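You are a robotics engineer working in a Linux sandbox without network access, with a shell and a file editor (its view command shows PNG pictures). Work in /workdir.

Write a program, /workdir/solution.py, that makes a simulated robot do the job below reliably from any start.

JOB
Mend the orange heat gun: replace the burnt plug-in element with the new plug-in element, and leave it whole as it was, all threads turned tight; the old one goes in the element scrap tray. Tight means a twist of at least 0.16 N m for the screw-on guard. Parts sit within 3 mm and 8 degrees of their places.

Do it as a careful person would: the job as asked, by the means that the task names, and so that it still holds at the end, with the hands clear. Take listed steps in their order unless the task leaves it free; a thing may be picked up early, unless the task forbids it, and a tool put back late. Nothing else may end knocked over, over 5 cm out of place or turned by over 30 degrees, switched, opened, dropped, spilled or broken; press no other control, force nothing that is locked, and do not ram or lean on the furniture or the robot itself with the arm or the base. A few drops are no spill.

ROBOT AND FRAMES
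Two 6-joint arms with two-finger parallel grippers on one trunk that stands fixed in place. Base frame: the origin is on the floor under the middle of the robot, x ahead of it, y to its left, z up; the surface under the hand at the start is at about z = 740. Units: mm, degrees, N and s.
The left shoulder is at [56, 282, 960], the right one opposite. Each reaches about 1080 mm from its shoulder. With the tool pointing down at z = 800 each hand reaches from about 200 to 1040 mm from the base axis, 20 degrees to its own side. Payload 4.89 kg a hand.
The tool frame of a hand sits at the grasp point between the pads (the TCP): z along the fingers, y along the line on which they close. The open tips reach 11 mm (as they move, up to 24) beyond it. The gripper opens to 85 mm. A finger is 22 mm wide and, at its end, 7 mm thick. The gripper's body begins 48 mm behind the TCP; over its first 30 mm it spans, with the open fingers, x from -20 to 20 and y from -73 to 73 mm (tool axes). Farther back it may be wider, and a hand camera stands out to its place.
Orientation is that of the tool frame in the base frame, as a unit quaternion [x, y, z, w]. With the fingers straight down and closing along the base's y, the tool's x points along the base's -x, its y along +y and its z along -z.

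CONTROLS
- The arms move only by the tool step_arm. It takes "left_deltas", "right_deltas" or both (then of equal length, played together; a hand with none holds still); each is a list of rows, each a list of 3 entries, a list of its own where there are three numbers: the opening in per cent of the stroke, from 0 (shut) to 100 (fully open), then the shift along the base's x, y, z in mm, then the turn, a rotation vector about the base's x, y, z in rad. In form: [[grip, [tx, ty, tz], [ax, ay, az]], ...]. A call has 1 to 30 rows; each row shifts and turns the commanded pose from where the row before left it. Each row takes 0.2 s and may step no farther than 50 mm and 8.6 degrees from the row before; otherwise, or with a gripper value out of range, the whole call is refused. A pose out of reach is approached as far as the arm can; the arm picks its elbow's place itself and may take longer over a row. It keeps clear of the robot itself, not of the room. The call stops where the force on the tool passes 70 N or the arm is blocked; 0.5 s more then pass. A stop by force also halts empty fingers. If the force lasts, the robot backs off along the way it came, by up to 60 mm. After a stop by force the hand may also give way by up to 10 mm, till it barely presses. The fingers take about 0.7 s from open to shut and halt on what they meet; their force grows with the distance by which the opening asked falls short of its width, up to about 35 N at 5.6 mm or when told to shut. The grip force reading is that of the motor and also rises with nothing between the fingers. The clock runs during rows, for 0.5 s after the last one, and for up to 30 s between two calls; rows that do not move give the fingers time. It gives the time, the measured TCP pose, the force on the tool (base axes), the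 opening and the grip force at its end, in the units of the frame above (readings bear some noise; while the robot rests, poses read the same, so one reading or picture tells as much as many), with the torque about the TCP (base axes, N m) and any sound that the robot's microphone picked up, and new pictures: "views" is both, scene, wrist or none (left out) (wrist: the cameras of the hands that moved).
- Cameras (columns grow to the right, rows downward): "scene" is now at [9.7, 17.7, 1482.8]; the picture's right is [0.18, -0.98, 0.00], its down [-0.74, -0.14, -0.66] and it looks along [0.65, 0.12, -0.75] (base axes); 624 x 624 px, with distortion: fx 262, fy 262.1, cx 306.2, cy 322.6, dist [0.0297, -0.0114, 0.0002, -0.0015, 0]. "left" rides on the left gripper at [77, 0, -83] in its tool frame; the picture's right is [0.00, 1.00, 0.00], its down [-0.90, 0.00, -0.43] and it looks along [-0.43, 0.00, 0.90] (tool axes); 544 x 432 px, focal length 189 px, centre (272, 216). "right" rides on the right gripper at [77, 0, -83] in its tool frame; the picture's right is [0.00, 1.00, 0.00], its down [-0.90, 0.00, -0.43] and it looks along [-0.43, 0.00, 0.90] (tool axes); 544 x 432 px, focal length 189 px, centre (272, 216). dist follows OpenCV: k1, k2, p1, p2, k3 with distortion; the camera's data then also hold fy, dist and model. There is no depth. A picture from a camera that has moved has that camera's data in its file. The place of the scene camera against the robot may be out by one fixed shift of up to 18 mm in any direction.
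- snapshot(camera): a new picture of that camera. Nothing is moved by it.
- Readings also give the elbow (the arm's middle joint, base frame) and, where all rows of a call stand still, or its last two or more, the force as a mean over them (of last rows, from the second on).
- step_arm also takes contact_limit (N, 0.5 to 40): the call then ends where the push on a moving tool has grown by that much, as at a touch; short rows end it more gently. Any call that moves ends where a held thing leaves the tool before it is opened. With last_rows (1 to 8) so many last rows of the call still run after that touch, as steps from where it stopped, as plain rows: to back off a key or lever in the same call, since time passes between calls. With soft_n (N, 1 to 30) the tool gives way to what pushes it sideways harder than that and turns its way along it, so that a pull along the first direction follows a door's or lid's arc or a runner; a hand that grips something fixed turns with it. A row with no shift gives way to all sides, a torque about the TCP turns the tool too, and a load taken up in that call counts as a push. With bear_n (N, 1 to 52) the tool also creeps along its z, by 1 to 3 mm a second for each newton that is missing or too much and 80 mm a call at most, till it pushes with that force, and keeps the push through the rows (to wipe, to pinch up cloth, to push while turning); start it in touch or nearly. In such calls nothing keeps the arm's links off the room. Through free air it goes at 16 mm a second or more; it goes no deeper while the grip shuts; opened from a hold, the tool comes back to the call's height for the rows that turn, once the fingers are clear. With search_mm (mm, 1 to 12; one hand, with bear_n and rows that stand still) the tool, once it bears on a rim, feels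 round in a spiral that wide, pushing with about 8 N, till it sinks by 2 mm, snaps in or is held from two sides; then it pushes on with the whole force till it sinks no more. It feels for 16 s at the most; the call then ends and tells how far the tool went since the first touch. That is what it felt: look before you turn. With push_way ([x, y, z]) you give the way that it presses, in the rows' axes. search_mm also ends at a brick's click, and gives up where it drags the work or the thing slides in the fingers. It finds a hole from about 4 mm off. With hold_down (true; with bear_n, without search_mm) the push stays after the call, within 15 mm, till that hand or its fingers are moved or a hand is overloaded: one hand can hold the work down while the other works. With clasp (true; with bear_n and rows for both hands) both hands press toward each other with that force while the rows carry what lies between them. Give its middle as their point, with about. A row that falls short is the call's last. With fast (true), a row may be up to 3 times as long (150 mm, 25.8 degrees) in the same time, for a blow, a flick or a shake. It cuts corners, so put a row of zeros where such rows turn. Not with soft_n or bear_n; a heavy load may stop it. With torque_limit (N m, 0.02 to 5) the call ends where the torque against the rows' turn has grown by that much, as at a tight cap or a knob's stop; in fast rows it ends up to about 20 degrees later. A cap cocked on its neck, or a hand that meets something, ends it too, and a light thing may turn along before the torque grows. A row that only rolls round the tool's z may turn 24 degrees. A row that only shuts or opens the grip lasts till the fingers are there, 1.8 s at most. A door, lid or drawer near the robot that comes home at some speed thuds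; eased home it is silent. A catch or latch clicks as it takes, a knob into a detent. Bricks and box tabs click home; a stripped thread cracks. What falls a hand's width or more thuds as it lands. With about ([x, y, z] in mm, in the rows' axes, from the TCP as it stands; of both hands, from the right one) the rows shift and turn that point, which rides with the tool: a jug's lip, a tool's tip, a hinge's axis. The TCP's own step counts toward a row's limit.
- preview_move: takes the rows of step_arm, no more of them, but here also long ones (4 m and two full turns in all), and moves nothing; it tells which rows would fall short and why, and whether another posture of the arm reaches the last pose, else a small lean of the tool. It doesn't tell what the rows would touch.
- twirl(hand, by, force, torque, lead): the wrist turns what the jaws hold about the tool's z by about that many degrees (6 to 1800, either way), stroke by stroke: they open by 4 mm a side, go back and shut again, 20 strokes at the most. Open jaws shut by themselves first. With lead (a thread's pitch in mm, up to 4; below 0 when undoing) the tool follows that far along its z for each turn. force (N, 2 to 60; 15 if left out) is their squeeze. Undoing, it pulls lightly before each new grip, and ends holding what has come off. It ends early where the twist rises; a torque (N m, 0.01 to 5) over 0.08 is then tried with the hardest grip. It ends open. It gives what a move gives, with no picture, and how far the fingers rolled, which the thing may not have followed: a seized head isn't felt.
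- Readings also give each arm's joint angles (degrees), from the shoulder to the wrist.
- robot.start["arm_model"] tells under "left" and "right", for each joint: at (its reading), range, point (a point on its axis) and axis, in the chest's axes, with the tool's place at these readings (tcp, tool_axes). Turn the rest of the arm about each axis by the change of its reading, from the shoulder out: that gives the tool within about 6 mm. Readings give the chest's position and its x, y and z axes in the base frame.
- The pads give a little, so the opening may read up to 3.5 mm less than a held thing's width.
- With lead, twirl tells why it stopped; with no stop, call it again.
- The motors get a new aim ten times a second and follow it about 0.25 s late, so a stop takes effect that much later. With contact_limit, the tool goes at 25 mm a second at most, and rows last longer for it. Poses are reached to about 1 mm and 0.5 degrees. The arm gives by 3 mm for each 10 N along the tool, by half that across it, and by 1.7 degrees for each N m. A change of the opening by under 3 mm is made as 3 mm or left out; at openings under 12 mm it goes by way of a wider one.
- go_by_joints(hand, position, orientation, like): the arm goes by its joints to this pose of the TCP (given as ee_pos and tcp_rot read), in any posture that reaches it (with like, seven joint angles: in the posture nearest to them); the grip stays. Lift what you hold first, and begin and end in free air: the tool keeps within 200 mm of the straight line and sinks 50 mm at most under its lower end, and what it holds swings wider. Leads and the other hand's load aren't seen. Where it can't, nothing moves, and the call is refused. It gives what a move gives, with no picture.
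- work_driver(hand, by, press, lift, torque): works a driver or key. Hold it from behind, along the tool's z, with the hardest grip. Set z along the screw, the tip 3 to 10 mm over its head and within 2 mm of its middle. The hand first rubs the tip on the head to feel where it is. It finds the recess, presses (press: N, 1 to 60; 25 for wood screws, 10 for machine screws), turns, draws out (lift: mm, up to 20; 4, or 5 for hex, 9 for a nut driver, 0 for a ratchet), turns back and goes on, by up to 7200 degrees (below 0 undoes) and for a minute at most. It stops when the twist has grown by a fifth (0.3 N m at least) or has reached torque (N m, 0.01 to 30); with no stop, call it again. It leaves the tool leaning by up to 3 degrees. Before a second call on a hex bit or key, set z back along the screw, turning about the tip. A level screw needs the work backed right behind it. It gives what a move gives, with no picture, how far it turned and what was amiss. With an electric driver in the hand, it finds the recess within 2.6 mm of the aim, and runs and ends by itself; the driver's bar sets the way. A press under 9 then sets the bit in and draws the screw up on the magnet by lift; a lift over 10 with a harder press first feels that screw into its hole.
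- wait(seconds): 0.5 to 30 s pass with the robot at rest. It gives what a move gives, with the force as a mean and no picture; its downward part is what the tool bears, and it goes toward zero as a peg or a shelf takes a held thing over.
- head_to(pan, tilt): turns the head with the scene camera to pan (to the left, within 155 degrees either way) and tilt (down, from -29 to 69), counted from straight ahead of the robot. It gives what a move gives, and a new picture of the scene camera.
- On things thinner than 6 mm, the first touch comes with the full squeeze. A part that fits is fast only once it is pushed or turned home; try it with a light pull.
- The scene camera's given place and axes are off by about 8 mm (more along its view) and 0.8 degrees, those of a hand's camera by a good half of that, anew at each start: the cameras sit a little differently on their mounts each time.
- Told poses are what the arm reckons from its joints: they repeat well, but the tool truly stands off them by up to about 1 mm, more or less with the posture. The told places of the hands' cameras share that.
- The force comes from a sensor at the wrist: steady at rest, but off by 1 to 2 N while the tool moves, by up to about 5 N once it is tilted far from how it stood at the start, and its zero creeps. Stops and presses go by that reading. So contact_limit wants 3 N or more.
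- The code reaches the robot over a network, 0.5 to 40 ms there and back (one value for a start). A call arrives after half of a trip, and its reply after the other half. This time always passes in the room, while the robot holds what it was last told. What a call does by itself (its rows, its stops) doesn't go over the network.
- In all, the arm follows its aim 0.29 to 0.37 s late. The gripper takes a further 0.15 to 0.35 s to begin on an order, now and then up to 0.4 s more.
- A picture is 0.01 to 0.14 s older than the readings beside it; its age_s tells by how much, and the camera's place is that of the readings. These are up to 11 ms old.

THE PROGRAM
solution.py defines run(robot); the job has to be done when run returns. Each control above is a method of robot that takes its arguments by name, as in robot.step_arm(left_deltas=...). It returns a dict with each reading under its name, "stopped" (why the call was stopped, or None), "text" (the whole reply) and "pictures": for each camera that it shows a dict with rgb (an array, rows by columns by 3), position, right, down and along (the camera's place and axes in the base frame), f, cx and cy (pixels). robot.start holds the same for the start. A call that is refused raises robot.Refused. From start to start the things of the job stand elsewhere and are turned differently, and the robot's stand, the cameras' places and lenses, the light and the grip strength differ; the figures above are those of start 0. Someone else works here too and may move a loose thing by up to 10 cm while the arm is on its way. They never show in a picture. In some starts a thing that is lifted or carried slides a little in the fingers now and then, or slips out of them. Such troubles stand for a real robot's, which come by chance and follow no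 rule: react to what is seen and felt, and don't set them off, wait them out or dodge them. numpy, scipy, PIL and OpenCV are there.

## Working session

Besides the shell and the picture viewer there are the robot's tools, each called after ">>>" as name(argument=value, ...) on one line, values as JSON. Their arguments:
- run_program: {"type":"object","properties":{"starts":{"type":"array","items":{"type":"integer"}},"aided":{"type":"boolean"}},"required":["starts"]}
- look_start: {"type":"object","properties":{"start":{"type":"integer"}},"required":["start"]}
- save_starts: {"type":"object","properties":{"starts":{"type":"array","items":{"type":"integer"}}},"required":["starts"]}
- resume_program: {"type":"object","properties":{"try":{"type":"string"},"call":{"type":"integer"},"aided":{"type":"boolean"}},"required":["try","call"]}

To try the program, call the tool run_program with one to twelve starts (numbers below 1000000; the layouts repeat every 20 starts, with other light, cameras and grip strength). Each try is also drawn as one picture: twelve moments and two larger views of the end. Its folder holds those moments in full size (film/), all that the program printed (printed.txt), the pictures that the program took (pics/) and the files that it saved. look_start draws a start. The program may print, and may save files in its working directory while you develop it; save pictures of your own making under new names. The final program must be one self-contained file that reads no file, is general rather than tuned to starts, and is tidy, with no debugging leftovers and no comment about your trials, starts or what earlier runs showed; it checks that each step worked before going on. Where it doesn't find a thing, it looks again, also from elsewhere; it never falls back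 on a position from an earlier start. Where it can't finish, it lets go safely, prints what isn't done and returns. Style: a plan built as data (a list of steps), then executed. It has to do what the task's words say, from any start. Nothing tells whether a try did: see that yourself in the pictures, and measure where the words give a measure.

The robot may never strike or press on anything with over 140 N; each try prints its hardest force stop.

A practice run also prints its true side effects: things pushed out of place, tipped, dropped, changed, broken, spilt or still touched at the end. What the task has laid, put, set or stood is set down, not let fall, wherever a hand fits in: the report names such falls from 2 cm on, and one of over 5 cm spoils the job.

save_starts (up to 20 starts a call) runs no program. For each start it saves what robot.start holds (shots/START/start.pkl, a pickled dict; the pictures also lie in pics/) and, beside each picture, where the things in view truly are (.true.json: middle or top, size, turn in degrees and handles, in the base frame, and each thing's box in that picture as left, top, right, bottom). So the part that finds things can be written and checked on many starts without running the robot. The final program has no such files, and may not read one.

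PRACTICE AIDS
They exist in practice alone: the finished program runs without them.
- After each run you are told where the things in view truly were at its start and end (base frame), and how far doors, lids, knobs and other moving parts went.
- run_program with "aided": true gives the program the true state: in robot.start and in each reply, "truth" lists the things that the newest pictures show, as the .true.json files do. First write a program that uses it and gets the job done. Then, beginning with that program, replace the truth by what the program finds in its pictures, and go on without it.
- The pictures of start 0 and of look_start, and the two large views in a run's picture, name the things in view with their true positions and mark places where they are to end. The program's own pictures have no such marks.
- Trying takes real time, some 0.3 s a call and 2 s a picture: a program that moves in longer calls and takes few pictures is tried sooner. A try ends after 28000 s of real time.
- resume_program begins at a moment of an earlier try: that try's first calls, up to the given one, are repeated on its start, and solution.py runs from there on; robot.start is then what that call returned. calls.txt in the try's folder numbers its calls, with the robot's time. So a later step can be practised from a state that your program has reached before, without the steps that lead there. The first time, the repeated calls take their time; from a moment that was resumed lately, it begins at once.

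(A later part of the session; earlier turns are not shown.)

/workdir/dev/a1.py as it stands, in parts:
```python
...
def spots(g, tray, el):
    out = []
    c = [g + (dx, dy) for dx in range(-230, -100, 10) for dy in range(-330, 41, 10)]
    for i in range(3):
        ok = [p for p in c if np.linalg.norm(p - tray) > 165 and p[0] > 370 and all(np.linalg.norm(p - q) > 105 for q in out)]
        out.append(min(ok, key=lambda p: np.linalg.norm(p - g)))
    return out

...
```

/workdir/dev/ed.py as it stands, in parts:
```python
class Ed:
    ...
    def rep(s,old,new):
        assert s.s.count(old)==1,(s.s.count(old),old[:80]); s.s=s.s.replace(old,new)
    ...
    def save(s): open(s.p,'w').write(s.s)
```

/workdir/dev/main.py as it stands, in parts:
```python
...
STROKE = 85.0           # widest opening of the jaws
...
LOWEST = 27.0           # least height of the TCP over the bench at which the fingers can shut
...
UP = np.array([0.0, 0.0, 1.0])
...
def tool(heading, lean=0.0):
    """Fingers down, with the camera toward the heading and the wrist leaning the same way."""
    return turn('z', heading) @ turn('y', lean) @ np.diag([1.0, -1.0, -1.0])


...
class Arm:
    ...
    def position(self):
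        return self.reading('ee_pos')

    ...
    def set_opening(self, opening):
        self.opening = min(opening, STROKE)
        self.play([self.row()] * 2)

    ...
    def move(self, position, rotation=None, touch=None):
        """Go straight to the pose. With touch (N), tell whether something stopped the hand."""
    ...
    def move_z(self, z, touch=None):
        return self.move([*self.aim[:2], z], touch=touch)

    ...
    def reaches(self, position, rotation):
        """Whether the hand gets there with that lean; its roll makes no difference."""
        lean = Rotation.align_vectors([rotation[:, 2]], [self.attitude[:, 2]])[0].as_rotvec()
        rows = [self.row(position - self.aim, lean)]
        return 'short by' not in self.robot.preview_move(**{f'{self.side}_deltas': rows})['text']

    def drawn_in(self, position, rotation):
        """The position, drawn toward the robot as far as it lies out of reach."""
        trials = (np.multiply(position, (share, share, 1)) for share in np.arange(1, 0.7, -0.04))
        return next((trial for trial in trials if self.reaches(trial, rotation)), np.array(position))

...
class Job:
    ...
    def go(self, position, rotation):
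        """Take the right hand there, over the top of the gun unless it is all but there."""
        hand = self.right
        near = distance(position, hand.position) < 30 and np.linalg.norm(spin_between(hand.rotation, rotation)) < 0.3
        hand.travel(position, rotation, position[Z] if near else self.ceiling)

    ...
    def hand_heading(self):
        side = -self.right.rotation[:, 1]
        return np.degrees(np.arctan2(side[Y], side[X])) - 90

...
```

```bash
cd /workdir; sed -n 860,1300p dev/main.py
```

```text
        hand.set_opening(0)
        if abs(hand.width - part.width) > 2.5:
            return False
        top = hand.rotation.T @ (pose[:3] - hand.position)
        top[Y] = self.jaw_offset
        spin = 0.0 if part.shape.round else fold(pose[HEADING] - self.hand_heading(), 180)
        self.hold = Hold(part, top, spin, self.lean)
        self.places.pop(part, None)
        return True

    def grasp(self, part, pose, heading):
        """Grip the part that stands at the pose; False if it is no longer there."""
        hand = self.right
        rotation = tool(heading, self.lean)
        target = self.grip_point(part, pose, rotation)
        hand.opening = part.width + 24
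        hand.settle([*target[:2], pose[Z] + 26], rotation)
        seen = self.sight(part.shape, pose, 6)
        if not seen or distance(seen[1], pose) > 3 or hand.move(target, rotation, touch=5):
            hand.move_z(pose[Z] + HOVER)
            return False
        hand.settle(target, rotation)
        if not self.close_on(part, pose):
            self.release(part)
            return False
        self.note_hold()
        return True

    def note_hold(self):
        """See where the jaws have put the part, and keep its look to compare with."""
        hand, hold, view = self.right, self.hold, self.look()
        shape, seen = hold.part.shape, self.held_pose()
        if not shape.round:
            seen = view.search(shape, seen, 2.5, np.arange(-10, 11, 2.5))[1]
        seen = self.fit_in_hand(view, seen)
        self.jaw_offsets.append(np.clip((seen[:3] - hand.position) @ hand.rotation[:, 1], -2.5, 2.5))
        hold.top[Y] = self.jaw_offset
        hold.spin = seen[HEADING] - self.hand_heading()
        hold.bias = seen - self.held_pose()
        hold.patch = view.patch(self.nearest_edge(), 9, 13)

    def fit_in_hand(self, view, pose):
        shape = self.hold.part.shape
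        return fit([view], shape, pose, (X, Y, Z, TILT) if shape in (RIM, BORE) else (X, Y))

    def nearest_edge(self):
        """The point of the held part's solid top that is nearest to the camera."""
        pose = self.held_pose()
        if self.hold.part is NOZZLE:
            return pose[:3] + turn('z', pose[HEADING] - HALF_FACET) @ [24, 0, 0]
        return pose[:3] + turn('z', self.hand_heading()) @ [13, 0, 0]

    def check_grip(self):
        if self.right.width < self.hold.part.width - 8:
            raise Dropped('the part is no longer in the hand')

    def check_hold(self):
        """Look at the part in the hand; True if it still sits as it was gripped."""
        self.check_grip()
        hold, shape = self.hold, self.hold.part.shape
        view, expected = self.look(), self.held_pose() + hold.bias
        if shape in (RIM, BORE):
            seen = self.fit_in_hand(view, expected)
            return (view.support(shape, seen) > 0.55 and distance(seen, expected) < 1.8
                    and abs(seen[Z] - expected[Z]) < 3.5 and abs(seen[TILT] - expected[TILT]) < 2.5)
        likeness = cv2.matchTemplate(view.patch(self.nearest_edge(), 12, 38), hold.patch, cv2.TM_CCOEFF_NORMED).max(1)
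        return likeness.max() > 0.6 and abs(likeness.argmax() - len(likeness) // 2) <= 3

    def release(self, part):
        hand = self.right
        hand.set_opening(part.width + 22)
        self.hold = None
        hand.move_z(hand.position[Z] + part.height - part.grip + HOVER)

    def carry_to(self, pose, gap):
        """Bring the held part to a gap over the pose."""
        position, rotation = self.hand_for(pose)
        self.go(position + gap * UP, rotation)

    def set_down(self, pose):
        """Stand the held part at the pose and see that it stays; False if something is in the way.

        A part that has slid in the fingers meets the surface early, too.
        """
        hand, part = self.right, self.hold.part
        self.carry_to(pose, 50)
        self.check_grip()
        position, rotation = self.hand_for(pose)
        touched = hand.move(position - 12 * UP, rotation, touch=4)
        if not touched or (hand.position[Z] > position[Z] + 18 and self.check_hold()):
            hand.move_z(position[Z] + 60)
            self.check_grip()
            return False
        self.release(part)
        self.places[part] = pose
        seen = self.sight(part.shape, pose, 25, range(-12, 13, 3))
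        self.places[part] = seen[1] if seen else self.locate(part)
        return True

    def park(self, part):
        for _ in range(3):
            spot = self.free_spot(part)
            if self.set_down(spot):
                return
            self.room[np.linalg.norm(self.spots - spot[:2], axis=-1) < 80] = 0
        raise Trouble(f'the {part.name} cannot be put down')

    def pick_up(self, part):
        """Grip a part that stands loose, with the hand square to it."""
        for _ in range(6):
            pose = self.locate(part)
            if self.grasp(part, pose, self.grip_heading(part, pose)):
                self.right.move_z(self.right.position[Z] + 40)
                if abs(self.hold.spin) < 20:
                    return
                self.park(part)
        raise Trouble(f'the {part.name} cannot be gripped')

    # ---- fetching what has slipped out

    def find_dropped(self, part):
        """A part that has slipped out is back on the gun, or somewhere on the bench."""
        near = self.right.position
        self.hold = None
        self.right.set_opening(STROKE)
        if distance(near, self.axis) > 60 or not self.is_on_gun(part):
            self.places[part] = self.retrieve(part, near)

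    def is_on_gun(self, part):
        """The guard is known to be there by its hiding the sleeve."""
        self.hover(self.axis, self.ceiling)
        if part is GUARD:
            return self.look().search(SLEEVE, self.on_gun(SLEEVE_TOP), 4)[0] < 0
        guesses = (self.on_gun(part.seat + part.height + raised) for raised in (0, 8, 16))
        return any(self.sight(part.shape, guess, 12, range(-88, 89, 4)) for guess in guesses)

    def retrieve(self, part, near):
        """The pose of a part that has gone astray near a point; if it lies, it is stood up first."""
        self.places.pop(part, None)
        for _ in range(5):
            self.right.opening = STROKE
            pose = self.seek(part.shape, np.array([*near[:2], self.bench + part.height, self.heading, 0.0]), 150)
            if pose is not None:
                return pose
            with suppress(Dropped):
                self.stand_up(part, self.find_lying(part, near))
            near = self.right.position
        raise Trouble(f'the {part.name} cannot be stood up')

    def find_lying(self, part, near):
        """Search the bench from high up, and check each find from straight above."""
        middle, mistaken = self.gun_frame(-130, -150, 0), self.taken()
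        for station in (near[:2] + (0, 70), *(middle[:2] + [(-40, 50), (-60, 250), (0, -180), (170, 0)])):
            if self.hover(station, self.ceiling):
                view = self.look()
                for _ in range(3):
                    score, pose = view.search(part.side.shape, np.array([*middle, 0, 0]), 430,
                                              range(0, 360, 20), 7, mistaken)
                    if score < 0.52:
                        break
                    seen = self.look_down_on(part, pose)
                    if seen is not None:
                        return seen
                    mistaken.append(pose)
        raise Trouble(f'the {part.name} is not to be seen')

    def look_down_on(self, part, guess):
        """The pose of a part that lies near the guess, or None."""
        under_camera = turn('z', self.heading)[:2, 0] * 77
        for side in ((0, 0), (-70, 0), (-30, -90)):
            if self.hover(guess[:2] - under_camera + side, self.bench + 190):
                score, pose = self.look().search_colours(part.side.shape, guess, 60, range(0, 360, 8), 2.5)
                return pose if score > 0.8 else None
        return None

    def take_lying(self, part, pose, heading, lean):
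        """Grip a lying part across its axis, and lift it."""
        hand, rotation = self.right, tool(heading, lean)
        middle = np.array([*pose[:2], self.bench + part.side.rest]) - self.jaw_offset * rotation[:, 1]
        target = middle + rotation[:, 2] * max(LOWEST - part.side.rest, 0) / rotation[Z, 2]
        hand.opening = part.width + 24
        self.go(target + 70 * UP, rotation)
        if not hand.move(target, touch=5):
            hand.set_opening(0)
        held = abs(hand.width - part.width) < 4
        if not held:
            hand.set_opening(part.width + 24)
        hand.move_z(self.bench + 150)
        if not held or hand.width < part.width - 8:
            raise Dropped(f'the {part.name} is not in the hand')

    def leave_on_bench(self, height):
        """Lower what is held from about 40 over the height till it touches, and let go of it."""
        hand = self.right
        hand.move_z(self.bench + height - 15, touch=4)
        hand.set_opening(STROKE)
        hand.move_z(hand.position[Z] + 110)

    def stand_up(self, part, pose):
        """Lay the part out with its top to the right, grip it from that side and swing it upright."""
        hand, spot = self.right, self.free_spot(part, lane=200)
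        low = np.array([*pose[:2], self.bench + LOWEST])
        heading = max(filter(suits_wrist, pose[HEADING] + [0, 180]),
                      key=lambda heading: self.clearance(low, tool(heading), part.width + 24))
        self.take_lying(part, pose, heading, 0)
        self.go(np.array([*spot[:2], self.bench + LOWEST + 40]), tool(heading - pose[HEADING] - 90))
        self.leave_on_bench(LOWEST)
        pose = self.look_down_on(part, spot)
        if pose is not None:
            self.take_lying(part, pose, pose[HEADING], 38)
            hand.move([*spot[:2], self.bench + 150], tool(90, -min(part.side.tilt - 38, 60)))
            hand.move_z(self.bench + part.side.grip + 45)
            self.leave_on_bench(part.side.grip + 5)
            hand.move(hand.aim, tool(90))

    # ---- taking apart

    def remove(self, part, take_off, put_away):
        """Take the part off the gun and put it away; fetch it again if it slips out."""
        for _ in range(5):
            try:
                if part in self.places:
                    self.pick_up(part)
                else:
                    take_off(self, part)
                put_away(self, part)
                return
            except Dropped:
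                self.find_dropped(part)
        raise Trouble(f'the {part.name} keeps slipping out of the fingers')

    def grip_on_gun(self, part):
        for _ in range(3):
            pose = self.measure_built_in(part)
            if self.grasp(part, pose, pose[HEADING]):
                return
        raise Trouble(f'the {part.name} cannot be gripped')

    def pull_off(self, part):
        """Pull a push fit apart, the left hand pressing down as hard as the right one pulls."""
        left, right = self.left, self.right
        if not self.hold:
            self.grip_on_gun(part)
        unloaded, pressed = right.force()[Z], 3.0
        left.play([left.row(-pressed * UP)])
        try:
            for _ in range(20):
                press = 2.0 if pressed < 14 and unloaded - right.reading('wrist_force')[Z] > 0.9 * pressed else 0.0
                pressed += press
                right.play([right.row(2.5 * UP), right.row()],
                           left_deltas=left.count([left.row(-press * UP), left.row()]))
                if right.position[Z] > self.bench + part.below + part.grip + 2:
                    return
            raise Trouble(f'the {part.name} does not come off')
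        finally:
            left.play([left.row(pressed * UP)])

    def draw_up(self, part):
        """Lift the held part clear of what it sits on; False if it is caught."""
        return not self.right.move_z(self.bench + part.below + part.grip + 5, touch=18)

    def lift_off(self, part):
        self.grip_on_gun(part)
        if not self.draw_up(part):
            raise Trouble(f'the {part.name} does not come off')

    def centre_on_guard(self, rise):
        """Put the open hand round the guard, square to it, at whatever roll it has."""
        hand = self.right
        hand.opening = GUARD.width + 16
        hand.settle([*self.axis, self.bench + GUARD.seat + GUARD.grip + 1 + rise], tool(self.hand_heading()))

    def unscrew(self, part):
        """Undo the guard, let it rest on its thread and take it with the hand's working lean."""
        hand = self.right
        self.measure_built_in(TUBE)
        target = np.array([*self.axis, self.bench + part.seat + part.grip + 1])
        hand.move(target + 28 * UP, tool(self.heading))
        if hand.move(target, touch=5):
            raise Trouble('the hand does not get round the guard')
        resting = self.on_gun(part.seat + part.height + GUARD_PITCH * GUARD_TURNS - 1)
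        rotation = tool(self.heading, self.lean)
        target = self.grip_point(part, resting, rotation)
        for _ in range(8):
            self.centre_on_guard(0)
            why, _ = hand.twirl(by=-405, force=30, lead=-GUARD_PITCH)
            if 'come off' not in why:
                continue
            hand.move([*self.axis, target[Z] - 5], touch=4)
            hand.set_opening(part.width + 16)
            hand.settle(target - UP, rotation)
            if self.close_on(part, resting) and self.draw_up(part):
                return
            hand.set_opening(part.width + 16)
            self.hold = None
        raise Trouble('the guard does not come off its thread')

    def scrap(self, part):
        """Stand the part in the middle of the tray, and see that it is in there."""
        for _ in range(4):
            self.find_tray(self.tray, 150)
            if self.set_down(np.array([*self.tray[:2], self.bench + TRAY_FLOOR + part.height, self.heading, 0.0])):
                self.find_tray(self.tray, 150)
                if distance(self.places[part], self.tray) < 36:
                    return
                self.pick_up(part)
        raise Trouble(f'the {part.name} does not get into the tray')

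    # ---- building up

    def fit_part(self, part, base, fasten, take_off):
        """Fetch the part, lower it onto the shape that tops the gun and fasten it.

        If it does not go on or does not sit right, it is put down and gripped afresh.
        """
        for _ in range(6):
            if part not in self.places:
                self.remove(part, take_off, Job.park)
            seat = self.measure_on_gun(base, part.below, f'seat of the {part.name}')
            seat[Z], seat[HEADING] = self.bench + part.seat + part.height, self.heading
            try:
                self.pick_up(part)
                self.right.clicked = False
                if not self.lower_onto(part, seat):
                    self.park(part)
                elif fasten(self, part):
                    return
            except Dropped:
                self.find_dropped(part)
        raise Trouble(f'the {part.name} does not go onto its seat')

    def lower_onto(self, part, seat):
        """True once the part is down on its seat; a firmer push tells rubbing from a miss."""
        hand, over = self.right, part.below - part.seat
        self.carry_to(seat, over + CLEARANCE)
        if not self.check_hold():
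            return False
        hand.move_z(hand.aim[Z] - CLEARANCE + 7)
        for aside in ((0, 0), (0, 1.3), (0, -1.3), (1.3, 0), (-1.3, 0)):
            position, rotation = self.hand_for(seat + [*aside, 0, 0, 0])
            hand.settle([*position[:2], hand.aim[Z]], rotation)
            for push in (4, 10):
                hand.move(position - 4 * UP, rotation, touch=push)
                if hand.position[Z] < position[Z] + part.play:
                    return True
            hand.move_z(hand.position[Z] + 5)
        return False

    def leave_seated(self, part):
        """Let go of the part; True if it is then seen to sit in its place."""
        self.release(part)
        pose = self.measure_built_in(part)
        square = part.shape.round or abs(fold(pose[HEADING] - self.heading, 180)) < 5
        return square and abs(pose[Z] - self.bench - part.seat - part.height) < 2.2

    def push_home(self, part):
        hand = self.right
        for _ in range(18):
            last = hand.clicked or hand.reading('wrist_force')[Z] > 48
            hand.play([hand.row(-2 * UP), hand.row()])
            if last:
                break
        hand.play([hand.row((hand.position - hand.aim - 1) * UP), hand.row()])
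        return hand.clicked and self.leave_seated(part)

    def screw_tight(self, part):
        """Turn the guard till the twist is reached; True if that is at the end of its thread."""
        hand = self.right
        hand.set_opening(part.width + 16)
        self.hold = None
        turned, tight = 0.0, False
        while not tight and turned < 360 * (GUARD_TURNS + 3):
            self.centre_on_guard(2)
            why, rolled = hand.twirl(by=405, force=20, lead=GUARD_PITCH, torque=GUARD_TORQUE)
            turned, tight = turned + max(rolled, 45), 'torque asked' in why
        hand.set_opening(part.width + 24)
        hand.move_z(self.bench + TUBE.seat + TUBE.height + 18)
        hand.move(hand.aim, tool(self.heading, self.lean))
        return tight and turned > 360 * (GUARD_TURNS - 0.6)

    def check_gun(self):
        pose = self.measure_built_in(NOZZLE)
        if abs(pose[Z] - self.bench - NOZZLE.seat - NOZZLE.height) > 2.5:
            raise Trouble('the gun does not stand as it did')

    def withdraw(self):
        if self.axis is not None:
            aside = self.gun_frame(-150, -200, self.ceiling + 60 - self.bench)
            self.right.travel(aside, tool(self.heading), self.ceiling)

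    def lower_load(self):
        """Put down what the right hand holds: on a free spot, or else where the hand is."""
        hand = self.right
        with suppress(Trouble):
            if self.hold:
                self.park(self.hold.part)
        if hand.opening == 0 and hand.width > 20:
            hand.move_z(self.bench + LOWEST - 10, touch=4)
        hand.set_opening(STROKE)

    def give_up(self):
        """Put down what is held and take both hands away, as far as that can be done."""
        for action in (self.lower_load, self.withdraw, self.let_go_of_gun):
            try:
                action()
            except (Trouble, self.robot.Refused) as trouble:
                print(f'While letting go: {trouble}')


PLAN = [
    ('find the gun', Job.find_gun),
    ('find the new element', Job.find_new_element),
    ('calibrate the hand camera', Job.calibrate_camera),
    ('measure the gun', Job.measure_gun),
    ('find the tray and room for the parts', Job.survey_bench),
    ('hold the gun', Job.hold_gun),
    ('pull the nozzle off', Job.remove, NOZZLE, Job.pull_off, Job.park),
    ('unscrew the guard', Job.remove, GUARD, Job.unscrew, Job.park),
    ('lift the tube and its sleeve off', Job.remove, TUBE, Job.lift_off, Job.park),
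    ('pull the burnt element out and scrap it', Job.remove, BURNT, Job.pull_off, Job.scrap),
    ('plug the new element in', Job.fit_part, NEW, SOCKET, Job.push_home, Job.pull_off),
    ('put the tube and its sleeve back', Job.fit_part, TUBE, CAP, Job.leave_seated, Job.lift_off),
    ('screw the guard on tight', Job.fit_part, GUARD, RIM, Job.screw_tight, Job.unscrew),
    ('push the nozzle on', Job.fit_part, NOZZLE, RIM, Job.push_home, Job.pull_off),
    ('let go of the gun', Job.let_go_of_gun),
    ('check the gun', Job.check_gun),
    ('take the hands away', Job.withdraw),
]


def run(robot):
    job = Job(robot)
    for index, (words, action, *arguments) in enumerate(PLAN):
        try:
            action(job, *arguments)
        except (Trouble, robot.Refused) as trouble:
            print(f'Could not {words}: {trouble}.')
            job.give_up()
            print('Not done: ' + '; '.join(step[0] for step in PLAN[index:]) + '.')
            return
    print('The heat gun is mended.')
```

```bash
cd /workdir; cp dev/main.py dev/main_v6.py; cat dev/ed.py; cat dev/mk.sh; cat dev/wrap.py; cat dev/summ.py; cat dev/x_drop.py; ls runs 2>/dev/null | tail -5; ls
```

```text
class Ed:
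    def __init__(s,p='/workdir/dev/main.py'): s.p=p; s.s=open(p).read()
    def between(s,a,b): i=s.s.index(a); return s.s[i:s.s.index(b,i)]
    def rep(s,old,new):
        assert s.s.count(old)==1,(s.s.count(old),old[:80]); s.s=s.s.replace(old,new)
    def block(s,a,b,new): s.rep(s.between(a,b),new)
    def save(s): open(s.p,'w').write(s.s)
#!/bin/bash
# usage: mk.sh [steps] [extra python]
cd /workdir; { cat dev/main.py; echo "_STEPS = ${1:-99}"; echo -e "$2"; cat dev/wrap.py; } > solution.py; python3 -c "
import ast;ast.parse(open('/workdir/solution.py').read())"


# ======== development wrapper (logging only) ========
SHAPES = {'slot': SLOT, 'rim': RIM, 'bore': BORE, 'cap': CAP, 'socket': SOCKET, **{'side_' + p.name[:3]: p.side.shape for p in (NOZZLE, GUARD, TUBE, BURNT, NEW)}}
import builtins as _b, pickle as _pk, time as _t, traceback as _tb
np.set_printoptions(suppress=True, linewidth=250, precision=2)
_LOG = open('log.txt', 'a'); _TR = {}; _N = [0]
def _log(*a): _b.print(*a, file=_LOG, flush=True)
def _truth(n):
    key = {'outlet tube': 'tube', 'burnt element': 'burnt', 'new element': 'new p'}.get(n, n)
    o = [o for k, o in _TR.items() if key in k]
    return ' '.join(f"T[{key} {o['centre']} top {o['foot_top_z'][1]} yaw {o['yaw']} tilt {o['tilt']}]" for o in o[:1]).replace('.0', '')
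class _Spy:
    def __init__(s, robot): s._r = robot; s.start = robot.start; s.Refused = robot.Refused; s.seen(robot.start)
    def seen(s, r):
        for o in r.get('truth') or []:
            if 'centre' in o: _TR[o['name']] = o
        r.pop('truth', None)
    def __getattr__(s, name):
        def f(**k):
            r = getattr(s._r, name)(**k); _N[0] += 1; tr = r.get('truth'); s.seen(r)
            h = 'left' if 'left_deltas' in k and 'right_deltas' not in k else 'right'
            if name == 'snapshot':
                pic = dict(r['pictures'][k['camera']]); fn = 'v%03d' % _N[0]
                cv2.imwrite(fn + '.png', pic.pop('rgb')[:, :, ::-1]); _pk.dump(dict(pic=pic, p=_JOB[0].right.position, R=_JOB[0].right.rotation, truth=tr, mount=_JOB[0].mount), open(fn + '.pkl', 'wb'))
                _log(f'  #{_N[0]} snapshot'); return r
            if name == 'preview_move' and 'short by' not in r['text']: return r
            if name == 'preview_move': _log(f'  #{_N[0]} preview', r['text'][:300].replace('\n', '|')); return r
            x = ' | '.join(l for l in r['text'].split('\n') if not l.startswith(('clock', 'left_', 'right_', 'chest', 'head ', 'right joints', 'left joints')))
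            x = x.replace("the force on the tool changed by as much as was asked; the commanded pose now lies on the row's line, as far along as the tool got", 'TOUCH')
            R = Rotation.from_quat(r[h + '_tcp_rot']).as_matrix()
            hd = np.degrees(np.arctan2(R[1, 0], R[0, 0])); both = f" L={r['left_ee_pos']} {r['left_wrist_force']}" if 'left_deltas' in k and 'right_deltas' in k else ''
            e = ''
            if name == 'step_arm' and h == 'right' and not r['stopped']:
                arm = _JOB[0].right; a, A = arm.aim, arm.attitude
                for _, sh, sp in k['right_deltas']: a = a + sh; A = Rotation.from_rotvec(sp).as_matrix() @ A
                e = f" e={(np.array(r['right_ee_pos']) - a).round(1).tolist()}{np.degrees(spin_between(A, R)).round(1).tolist()}"
            _log(f"  #{_N[0]} [{r['clock']:.0f}] {h[0]} {name[:5]}{'*' if 'contact_limit' in k else ''} p={r[h + '_ee_pos']} h={hd:.1f} z={np.degrees(R[:2, 2]).round(1).tolist()} j7={r[h + '_joint angles'][-1]} f={r[h + '_wrist_force']} w={r[h + '_width']}{e}{both}".replace(', ', ' '), '## ' + x[:400] if x else '')
            return r
        return f
def _show(v):
    if isinstance(v, Part): return v.name
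    if isinstance(v, Shape): return [k for k, s in {**SHAPES, 'gun': GUN, 'spare': SPARE, 'tray': TRAY}.items() if s is v][0]
    if isinstance(v, View): return 'view'
    if isinstance(v, tuple) and v and isinstance(v[0], View): return _show(v[1])
    if isinstance(v, (tuple, list)): return '(' + ' '.join(map(_show, v)) + ')'
    if isinstance(v, (float, np.floating)): return f'{v:.2f}'
    return ' '.join(str(v).split())
def _trace(cls, name, before=False):
    f = getattr(cls, name)
    def g(s, *a, **k):
        if before: _log(f'> {name}', *map(_show, a))
        r = f(s, *a, **k)
        t = [_truth(x.name) for x in a if isinstance(x, Part)] + [_truth(x) for x in a if isinstance(x, str)]
        if name in ('check_hold', 'fit_in_hand') and s.hold: t = [_truth(s.hold.part.name), 'expected', _show(s.held_pose()), 'bias', _show(s.hold.bias)]
        if name == 'sight' and r: t = ['support %.2f' % r[0].support(a[0], r[1])]
        if name == 'fit_in_hand': t += ['support %.2f' % a[0].support(s.hold.part.shape, r)]
        _log(f'< {name}', *map(_show, a[:1]), '->', _show(r), *t)
        return r
    setattr(cls, name, g)
for _n in ('sight', 'measure_on_gun', 'check_hold', 'fit_in_hand', 'locate', 'grip_heading', 'free_spot', 'leave_seated', 'look_down_on', 'is_on_gun'): _trace(Job, _n)
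for _n in ('seek', 'grasp', 'set_down', 'lower_onto', 'pick_up', 'find_dropped', 'retrieve', 'find_lying', 'take_lying', 'stand_up'): _trace(Job, _n, True)
_trace(View, 'search_colours')
_fm = fit_mount
def fit_mount(s, c):
    r = _fm(s, c); _log('< mount', r[0], r[1], [round(v.support(CAP, r[1]), 2) for v, _ in s]); return r
_JOB = []; _init = Job.__init__
def _i(s, robot): _init(s, robot); _JOB.append(s)
Job.__init__ = _i
def _step(words, f):
    def g(job, *a):
        _log('=====', words); return f(job, *a)
    return g
PLAN = [(w, _step(w, f), *a) for w, f, *a in PLAN][:_STEPS]
_run = run
def run(robot):
    try: _run(_Spy(robot))
    except Exception: _log(_tb.format_exc()); raise
    _log('FINAL', *[_truth(n) for n in ('nozzle', 'guard', 'tube', 'sleeve', 'new p', 'burnt', 'body')], 'lean', _JOB[0].lean, 'jaw', np.array(_JOB[0].jaw_offsets))
import sys,re,glob,collections
for run in sorted(glob.glob('/workdir/runs/%s_*'%sys.argv[1]),key=lambda r:int(r.split('start')[-1])):
    try: L=open(run+'/log.txt').read().split('\n')
    except: print(run,open(run+'/printed.txt').read()[:300]); continue
    ev=[];step=''
    for l in L:
        if l.startswith('====='): step=' '.join(l.split()[1:4])
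        for key,lab in (('< check_hold -> False','slid'),('> seek','seek'),('> find_dropped','DROP'),('-> None$','none'),('< grasp.*-> False','nograsp'),('< lower_onto.*-> False','nolower'),('< leave_seated.*-> False','noseat'),('out of reach','REACH'),('Traceback','TRACE'),('thud','thud'),('force on the tool passed|blocked','FORCE')):
            if re.search(key,l) and (lab!='none' or l.startswith('< sight')): ev.append((step,lab))
    c=collections.Counter(ev); last=[l for l in L if re.match(r'\s+#\d+ \[',l)][-1].split()[:2]
    print(run.split('/')[-1],last,open(run+'/printed.txt').read().strip().split('\n')[0][:130]); print('    ',', '.join(f'{s}:{k}x{n}' for (s,k),n in c.items()))
    if len(sys.argv)>2: print('    ',[l for l in L if l.startswith('FINAL')][0][6:].replace('T[','[').replace(' tilt 0',''))

# throwaway: let each named part fall once, to practise the recovery
_rng = np.random.default_rng(); _todo = {NOZZLE, GUARD, TUBE, BURNT, NEW}; _set_down = Job.set_down; _lower = Job.lower_onto
def _fall(job, pose):
    hand, part = job.right, job.hold.part
    _todo.remove(part)
    job.go(np.array([pose[0], pose[1] - 40, job.bench + 60 + part.grip]), tool(job.heading + _rng.uniform(-50, 10), 50))
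    hand.set_opening(STROKE); hand.call('wait', seconds=2)
    hand.move_z(hand.aim[2] + 60); hand.move(hand.aim, tool(job.heading))
    raise Dropped('test')
def _drop(job, pose):
    part = job.hold.part
    return _fall(job, job.free_spot(part, 100)) if part in _todo else _set_down(job, pose)
def _drop2(job, part, seat):
    return _fall(job, job.free_spot(part, 100)) if part in _todo else _lower(job, part, seat)
Job.set_down = _drop; Job.lower_onto = _drop2
033_start4
034_start0
034_start16
034_start4
034_start5
dev
pics
runs
shots
solution.py
start0
```

```bash
cd /workdir; cat > /tmp/e1.py <<'EOF'
import sys; sys.path.insert(0,'/workdir/dev')
from ed import Ed
e=Ed()
e.rep("""        if not self.right.reaches(position, rotation):
            return False
        self.go(position, rotation)
        return True
""","""        overhead = self.right.drawn_in([*position[:2], self.ceiling], rotation)
        if not all(self.right.reaches(point, rotation) for point in (overhead, position)):
            return False
        self.go(position, rotation)
        return True
""")
e.rep("""                                   -140 - offsets[..., X], 70 - offsets[..., Y]]
""","""                                   -140 - offsets[..., X], 70 - offsets[..., Y], self.spots[..., X] - 280 - lane / 2]
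""")
e.rep("""        if hand.opening == 0 and hand.width > 20:
            hand.move_z(self.bench + LOWEST - 10, touch=4)
        hand.set_opening(STROKE)
""","""        if hand.opening == 0 and hand.width > 20:
            hand.move(hand.position + 20 * UP, tool(self.hand_heading()))
            hand.move_z(self.bench + LOWEST - 10, touch=4)
        hand.set_opening(STROKE)
""")
e.save()
EOF
python3 /tmp/e1.py; grep -h "free_spot" runs/029_*/log.txt | awk '{print $5,$6,$7,$8}' | sort | uniq | head -40
```

```text
-> [ 358.41 -219.82
-> [ 398.71 -204.86
-> [ 410.9 -200.95
-> [ 415.9 -280.95
-> [ 430.89 -181.75
-> [ 438.66 -276.04
-> [ 490.9 -175.95
-> [ 495.9 -255.95
-> [313.66 73.96 830.94
-> [374.74 -98.33 839.65
-> [510.9 184.05 838.15
[ 438.66 -136.04 798.94
[ 459.74 -283.33 796.65
[333.71 45.14 796.06 -82.33
[338.66 -46.04 795.94 -82.52
[365.89 93.25 798.45 -82.42
[368.41 65.18 798.94 -82.39
[370.89 -51.75 795.45 -82.42
[373.41 -74.82 795.94 -82.39
[408.71 -69.86 799.06 -82.33
[410.9 -55.95 795.15 -82.58
[419.74 21.67 799.65 -82.4
[420.9 104.05 798.15 -82.58
```

```bash
cd /workdir; dev/mk.sh; wc -l solution.py
```

```text
1383 solution.py
```

>>> run_program(starts=[2,15,18,26,16,7], aided=true)

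```text
start 2: the program ran to its end; ended at 738 s after 460 calls; force stops 0; side effects: none; picture: runs/035_start2/film.png
truly, at the start (base frame, mm): flanged outlet tube middle [600.0, 120.0, 931.0], turned -90.0 degrees; new plug-in element middle [680.0, -50.0, 788.0], turned -90.0 degrees; screw-on guard middle [600.0, 120.0, 899.0], turned -90.0 degrees; wide nozzle middle [600.0, 120.0, 991.0], turned -90.0 degrees; element scrap tray top [515.0, -209.0, 744.0], turned -98.0 degrees; element scrap tray middle [515.0, -209.0, 757.0], turned -98.0 degrees
truly, at the end (base frame, mm): flanged outlet tube middle [600.0, 120.0, 931.0], turned -94.0 degrees; new plug-in element middle [600.0, 120.0, 917.0], turned -90.0 degrees; screw-on guard middle [600.0, 120.0, 899.0], turned -3.0 degrees; wide nozzle middle [600.0, 120.0, 991.0], turned -91.0 degrees; burnt plug-in element middle [515.0, -209.0, 789.0], turned -90.0 degrees; element scrap tray top [515.0, -209.0, 744.0], turned -98.0 degrees; stripped gun body middle [600.0, 185.0, 815.0], turned -90.0 degrees; hot end leaflet middle [791.0, 304.0, 873.0], turned -85.0 degrees; element scrap tray middle [515.0, -209.0, 757.0], turned -98.0 degrees; guide pillar middle [605.0, 645.0, 777.0], turned -90.0 degrees
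The heat gun is mended.

start 15: the program ran to its end; ended at 617 s after 366 calls; force stops 0; side effects: none; picture: runs/035_start15/film.png
truly, at the start (base frame, mm): flanged outlet tube middle [650.0, 70.0, 931.0], turned -90.0 degrees; new plug-in element middle [730.0, -100.0, 788.0], turned -90.0 degrees; screw-on guard middle [650.0, 70.0, 899.0], turned -90.0 degrees; wide nozzle middle [650.0, 70.0, 991.0], turned -90.0 degrees; element scrap tray top [518.0, -130.0, 744.0], turned -116.0 degrees; element scrap tray middle [518.0, -130.0, 757.0], turned -116.0 degrees
truly, at the end (base frame, mm): flanged outlet tube middle [651.0, 69.0, 931.0], turned -89.0 degrees; new plug-in element middle [651.0, 70.0, 917.0], turned -91.0 degrees; screw-on guard middle [651.0, 70.0, 900.0], turned -7.0 degrees; wide nozzle middle [651.0, 69.0, 991.0], turned -91.0 degrees; burnt plug-in element middle [518.0, -131.0, 789.0], turned -90.0 degrees; element scrap tray top [518.0, -130.0, 744.0], turned -116.0 degrees; stripped gun body middle [651.0, 135.0, 815.0], turned -90.0 degrees; hot end leaflet middle [816.0, 375.0, 873.0], turned -86.0 degrees; element scrap tray middle [518.0, -130.0, 757.0], turned -116.0 degrees; guide pillar middle [655.0, 595.0, 777.0], turned -90.0 degrees
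The heat gun is mended.

start 18: the program ran to its end; ended at 759 s after 431 calls; force stops 0; side effects: none; picture: runs/035_start18/film.png
truly, at the start (base frame, mm): flanged outlet tube middle [650.0, 120.0, 931.0], turned -90.0 degrees; new plug-in element middle [730.0, -50.0, 788.0], turned -90.0 degrees; screw-on guard middle [650.0, 120.0, 899.0], turned -90.0 degrees; wide nozzle middle [650.0, 120.0, 991.0], turned -90.0 degrees; element scrap tray top [573.0, -171.0, 744.0], turned -77.0 degrees
truly, at the end (base frame, mm): flanged outlet tube middle [651.0, 120.0, 931.0], turned -94.0 degrees; new plug-in element middle [651.0, 120.0, 917.0], turned -91.0 degrees; screw-on guard middle [651.0, 120.0, 899.0], turned 134.0 degrees; wide nozzle middle [651.0, 120.0, 991.0], turned -91.0 degrees; burnt plug-in element middle [572.0, -171.0, 789.0], turned -93.0 degrees; element scrap tray top [573.0, -171.0, 744.0], turned -77.0 degrees; stripped gun body middle [651.0, 185.0, 815.0], turned -90.0 degrees; hot end leaflet middle [888.0, 315.0, 873.0], turned -85.0 degrees; element scrap tray middle [573.0, -171.0, 757.0], turned -77.0 degrees; guide pillar middle [655.0, 645.0, 777.0], turned -90.0 degrees
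The heat gun is mended.

start 26: the program ran to its end; ended at 624 s after 360 calls; force stops 0; side effects: none; picture: runs/035_start26/film.png
truly, at the start (base frame, mm): flanged outlet tube middle [650.0, 170.0, 931.0], turned -90.0 degrees; new plug-in element middle [730.0, 0.0, 788.0], turned -90.0 degrees; screw-on guard middle [650.0, 170.0, 899.0], turned -90.0 degrees; wide nozzle middle [650.0, 170.0, 991.0], turned -90.0 degrees; element scrap tray top [553.0, -8.0, 744.0], turned -55.0 degrees; stripped gun body middle [650.0, 235.0, 815.0], turned -90.0 degrees
truly, at the end (base frame, mm): flanged outlet tube middle [651.0, 171.0, 931.0], turned -87.0 degrees; new plug-in element middle [651.0, 170.0, 917.0], turned -90.0 degrees; screw-on guard middle [651.0, 170.0, 899.0], turned -5.0 degrees; wide nozzle middle [651.0, 171.0, 991.0], turned -88.0 degrees; burnt plug-in element middle [552.0, -7.0, 789.0], turned -94.0 degrees; element scrap tray top [553.0, -8.0, 744.0], turned -55.0 degrees; stripped gun body middle [651.0, 235.0, 815.0], turned -90.0 degrees; hot end leaflet middle [897.0, 420.0, 873.0], turned -90.0 degrees; element scrap tray middle [553.0, -8.0, 757.0], turned -55.0 degrees; guide pillar middle [655.0, 695.0, 777.0], turned -90.0 degrees
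The heat gun is mended.

start 16: the program ran to its end; ended at 625 s after 361 calls; force stops 0; side effects: none; picture: runs/035_start16/film.png
truly, at the start (base frame, mm): flanged outlet tube middle [700.0, 170.0, 931.0], turned -90.0 degrees; new plug-in element middle [780.0, 0.0, 788.0], turned -90.0 degrees; screw-on guard middle [700.0, 170.0, 899.0], turned -90.0 degrees; wide nozzle middle [700.0, 170.0, 991.0], turned -90.0 degrees; element scrap tray top [614.0, -12.0, 744.0], turned 90.0 degrees
truly, at the end (base frame, mm): flanged outlet tube middle [699.0, 170.0, 931.0], turned -91.0 degrees; new plug-in element middle [699.0, 170.0, 917.0], turned -90.0 degrees; screw-on guard middle [699.0, 170.0, 900.0], turned 0.0 degrees; wide nozzle middle [699.0, 170.0, 991.0], turned -91.0 degrees; burnt plug-in element middle [614.0, -12.0, 789.0], turned -91.0 degrees; element scrap tray top [614.0, -12.0, 744.0], turned 90.0 degrees; stripped gun body middle [700.0, 235.0, 815.0], turned -90.0 degrees; hot end leaflet middle [939.0, 375.0, 873.0], turned -95.0 degrees; element scrap tray middle [614.0, -12.0, 757.0], turned 90.0 degrees; guide pillar middle [705.0, 695.0, 777.0], turned -90.0 degrees
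The heat gun is mended.

start 7: the program ran to its end; ended at 619 s after 364 calls; force stops 0; side effects: none; picture: runs/035_start7/film.png
truly, at the start (base frame, mm): flanged outlet tube middle [600.0, 70.0, 931.0], turned -90.0 degrees; new plug-in element middle [680.0, -100.0, 788.0], turned -90.0 degrees; screw-on guard middle [600.0, 70.0, 899.0], turned -90.0 degrees; wide nozzle middle [600.0, 70.0, 991.0], turned -90.0 degrees; element scrap tray top [563.0, -222.0, 744.0], turned -67.0 degrees; stripped gun body middle [600.0, 135.0, 815.0], turned -90.0 degrees
truly, at the end (base frame, mm): flanged outlet tube middle [601.0, 70.0, 931.0], turned -89.0 degrees; new plug-in element middle [601.0, 70.0, 917.0], turned -90.0 degrees; screw-on guard middle [601.0, 70.0, 900.0], turned -8.0 degrees; wide nozzle middle [601.0, 70.0, 991.0], turned -91.0 degrees; burnt plug-in element middle [564.0, -223.0, 789.0], turned -90.0 degrees; element scrap tray top [563.0, -222.0, 744.0], turned -67.0 degrees; stripped gun body middle [601.0, 135.0, 815.0], turned -90.0 degrees; hot end leaflet middle [881.0, 286.0, 873.0], turned -91.0 degrees; element scrap tray middle [563.0, -222.0, 757.0], turned -67.0 degrees; guide pillar middle [605.0, 595.0, 777.0], turned -90.0 degrees
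The heat gun is mended.
```

```bash
cd /workdir; python3 dev/summ.py 035 1; grep -n -A25 "find_dropped" runs/035_start2/log.txt | cut -c1-230 | head -90
```

```text
035_start2 ['#460', '[738]'] The heat gun is mended.
     put the tube:slidx1, put the tube:nolowerx2
     [nozzle [600, 120, 991] top 1020 yaw -91] [guard [600, 120, 899] top 927 yaw -3] [tube [600, 120, 931] top 980 yaw -94] [sleeve [600, 121, 903] top 920 yaw -93] [new p [600, 120, 917] top 962 yaw -90] [burnt [515, -209, 789] top 834 yaw -90] [body [600, 185, 815] top 882 yaw -90] lean 0 jaw [-1.42 -0.46 -1.09 -0.84 -0.91 -0.77 -1.08 -0.84 -0.83]
035_start7 ['#364', '[619]'] The heat gun is mended.
     
     [nozzle [601, 70, 991] top 1020 yaw -91] [guard [601, 70, 900] top 927 yaw -8] [tube [601, 70, 931] top 980 yaw -89] [sleeve [601, 70, 903] top 920 yaw -89] [new p [601, 70, 917] top 962 yaw -90] [burnt [564, -223, 789] top 834 yaw -90] [body [601, 135, 815] top 882 yaw -90] lean 0 jaw [-2.48 -1.7  -1.76 -1.85 -1.79 -1.8  -1.81]
035_start15 ['#366', '[617]'] The heat gun is mended.
     
     [nozzle [651, 69, 991] top 1020 yaw -91] [guard [651, 70, 900] top 927 yaw -7] [tube [651, 69, 931] top 980 yaw -89] [sleeve [651, 70, 902] top 920 yaw -90] [new p [651, 70, 917] top 962 yaw -91] [burnt [518, -131, 789] top 834 yaw -90] [body [651, 135, 815] top 882 yaw -90] lean 0 jaw [-0.71  0.2   0.06 -0.08  0.03 -0.13 -0.15]
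035_start16 ['#361', '[625]'] The heat gun is mended.
     
     [nozzle [699, 170, 991] top 1020 yaw -91] [guard [699, 170, 900] top 927 yaw 0] [tube [699, 170, 931] top 980 yaw -91] [sleeve [699, 170, 903] top 920 yaw -90] [new p [699, 170, 917] top 962 yaw -90] [burnt [614, -12, 789] top 834 yaw -91] [body [700, 235, 815] top 882 yaw -90] lean 12 jaw [0.6  0.1  0.66 0.2  0.13 0.35 0.32]
035_start18 ['#431', '[759]'] The heat gun is mended.
     unscrew the guard:DROPx1, put the tube:slidx1, put the tube:nolowerx1
     [nozzle [651, 120, 991] top 1020 yaw -91] [guard [651, 120, 899] top 927 yaw 134] [tube [651, 120, 931] top 980 yaw -94] [sleeve [652, 120, 903] top 920 yaw -91] [new p [651, 120, 917] top 962 yaw -91] [burnt [572, -171, 789] top 834 yaw -93] [body [651, 185, 815] top 882 yaw -90] lean 0 jaw [-1.07 -0.97 -0.95 -1.04 -0.98 -1.36 -1.03 -1.45]
035_start26 ['#360', '[624]'] The heat gun is mended.
     
     [nozzle [651, 171, 991] top 1020 yaw -88] [guard [651, 170, 899] top 927 yaw -5] [tube [651, 171, 931] top 980 yaw -87] [sleeve [651, 171, 903] top 920 yaw -89] [new p [651, 170, 917] top 962 yaw -90] [burnt [552, -7, 789] top 834 yaw -94] [body [651, 235, 815] top 882 yaw -90] lean 0 jaw [-1.2  -0.66 -0.73 -0.7  -0.6  -1.03 -0.73]
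```

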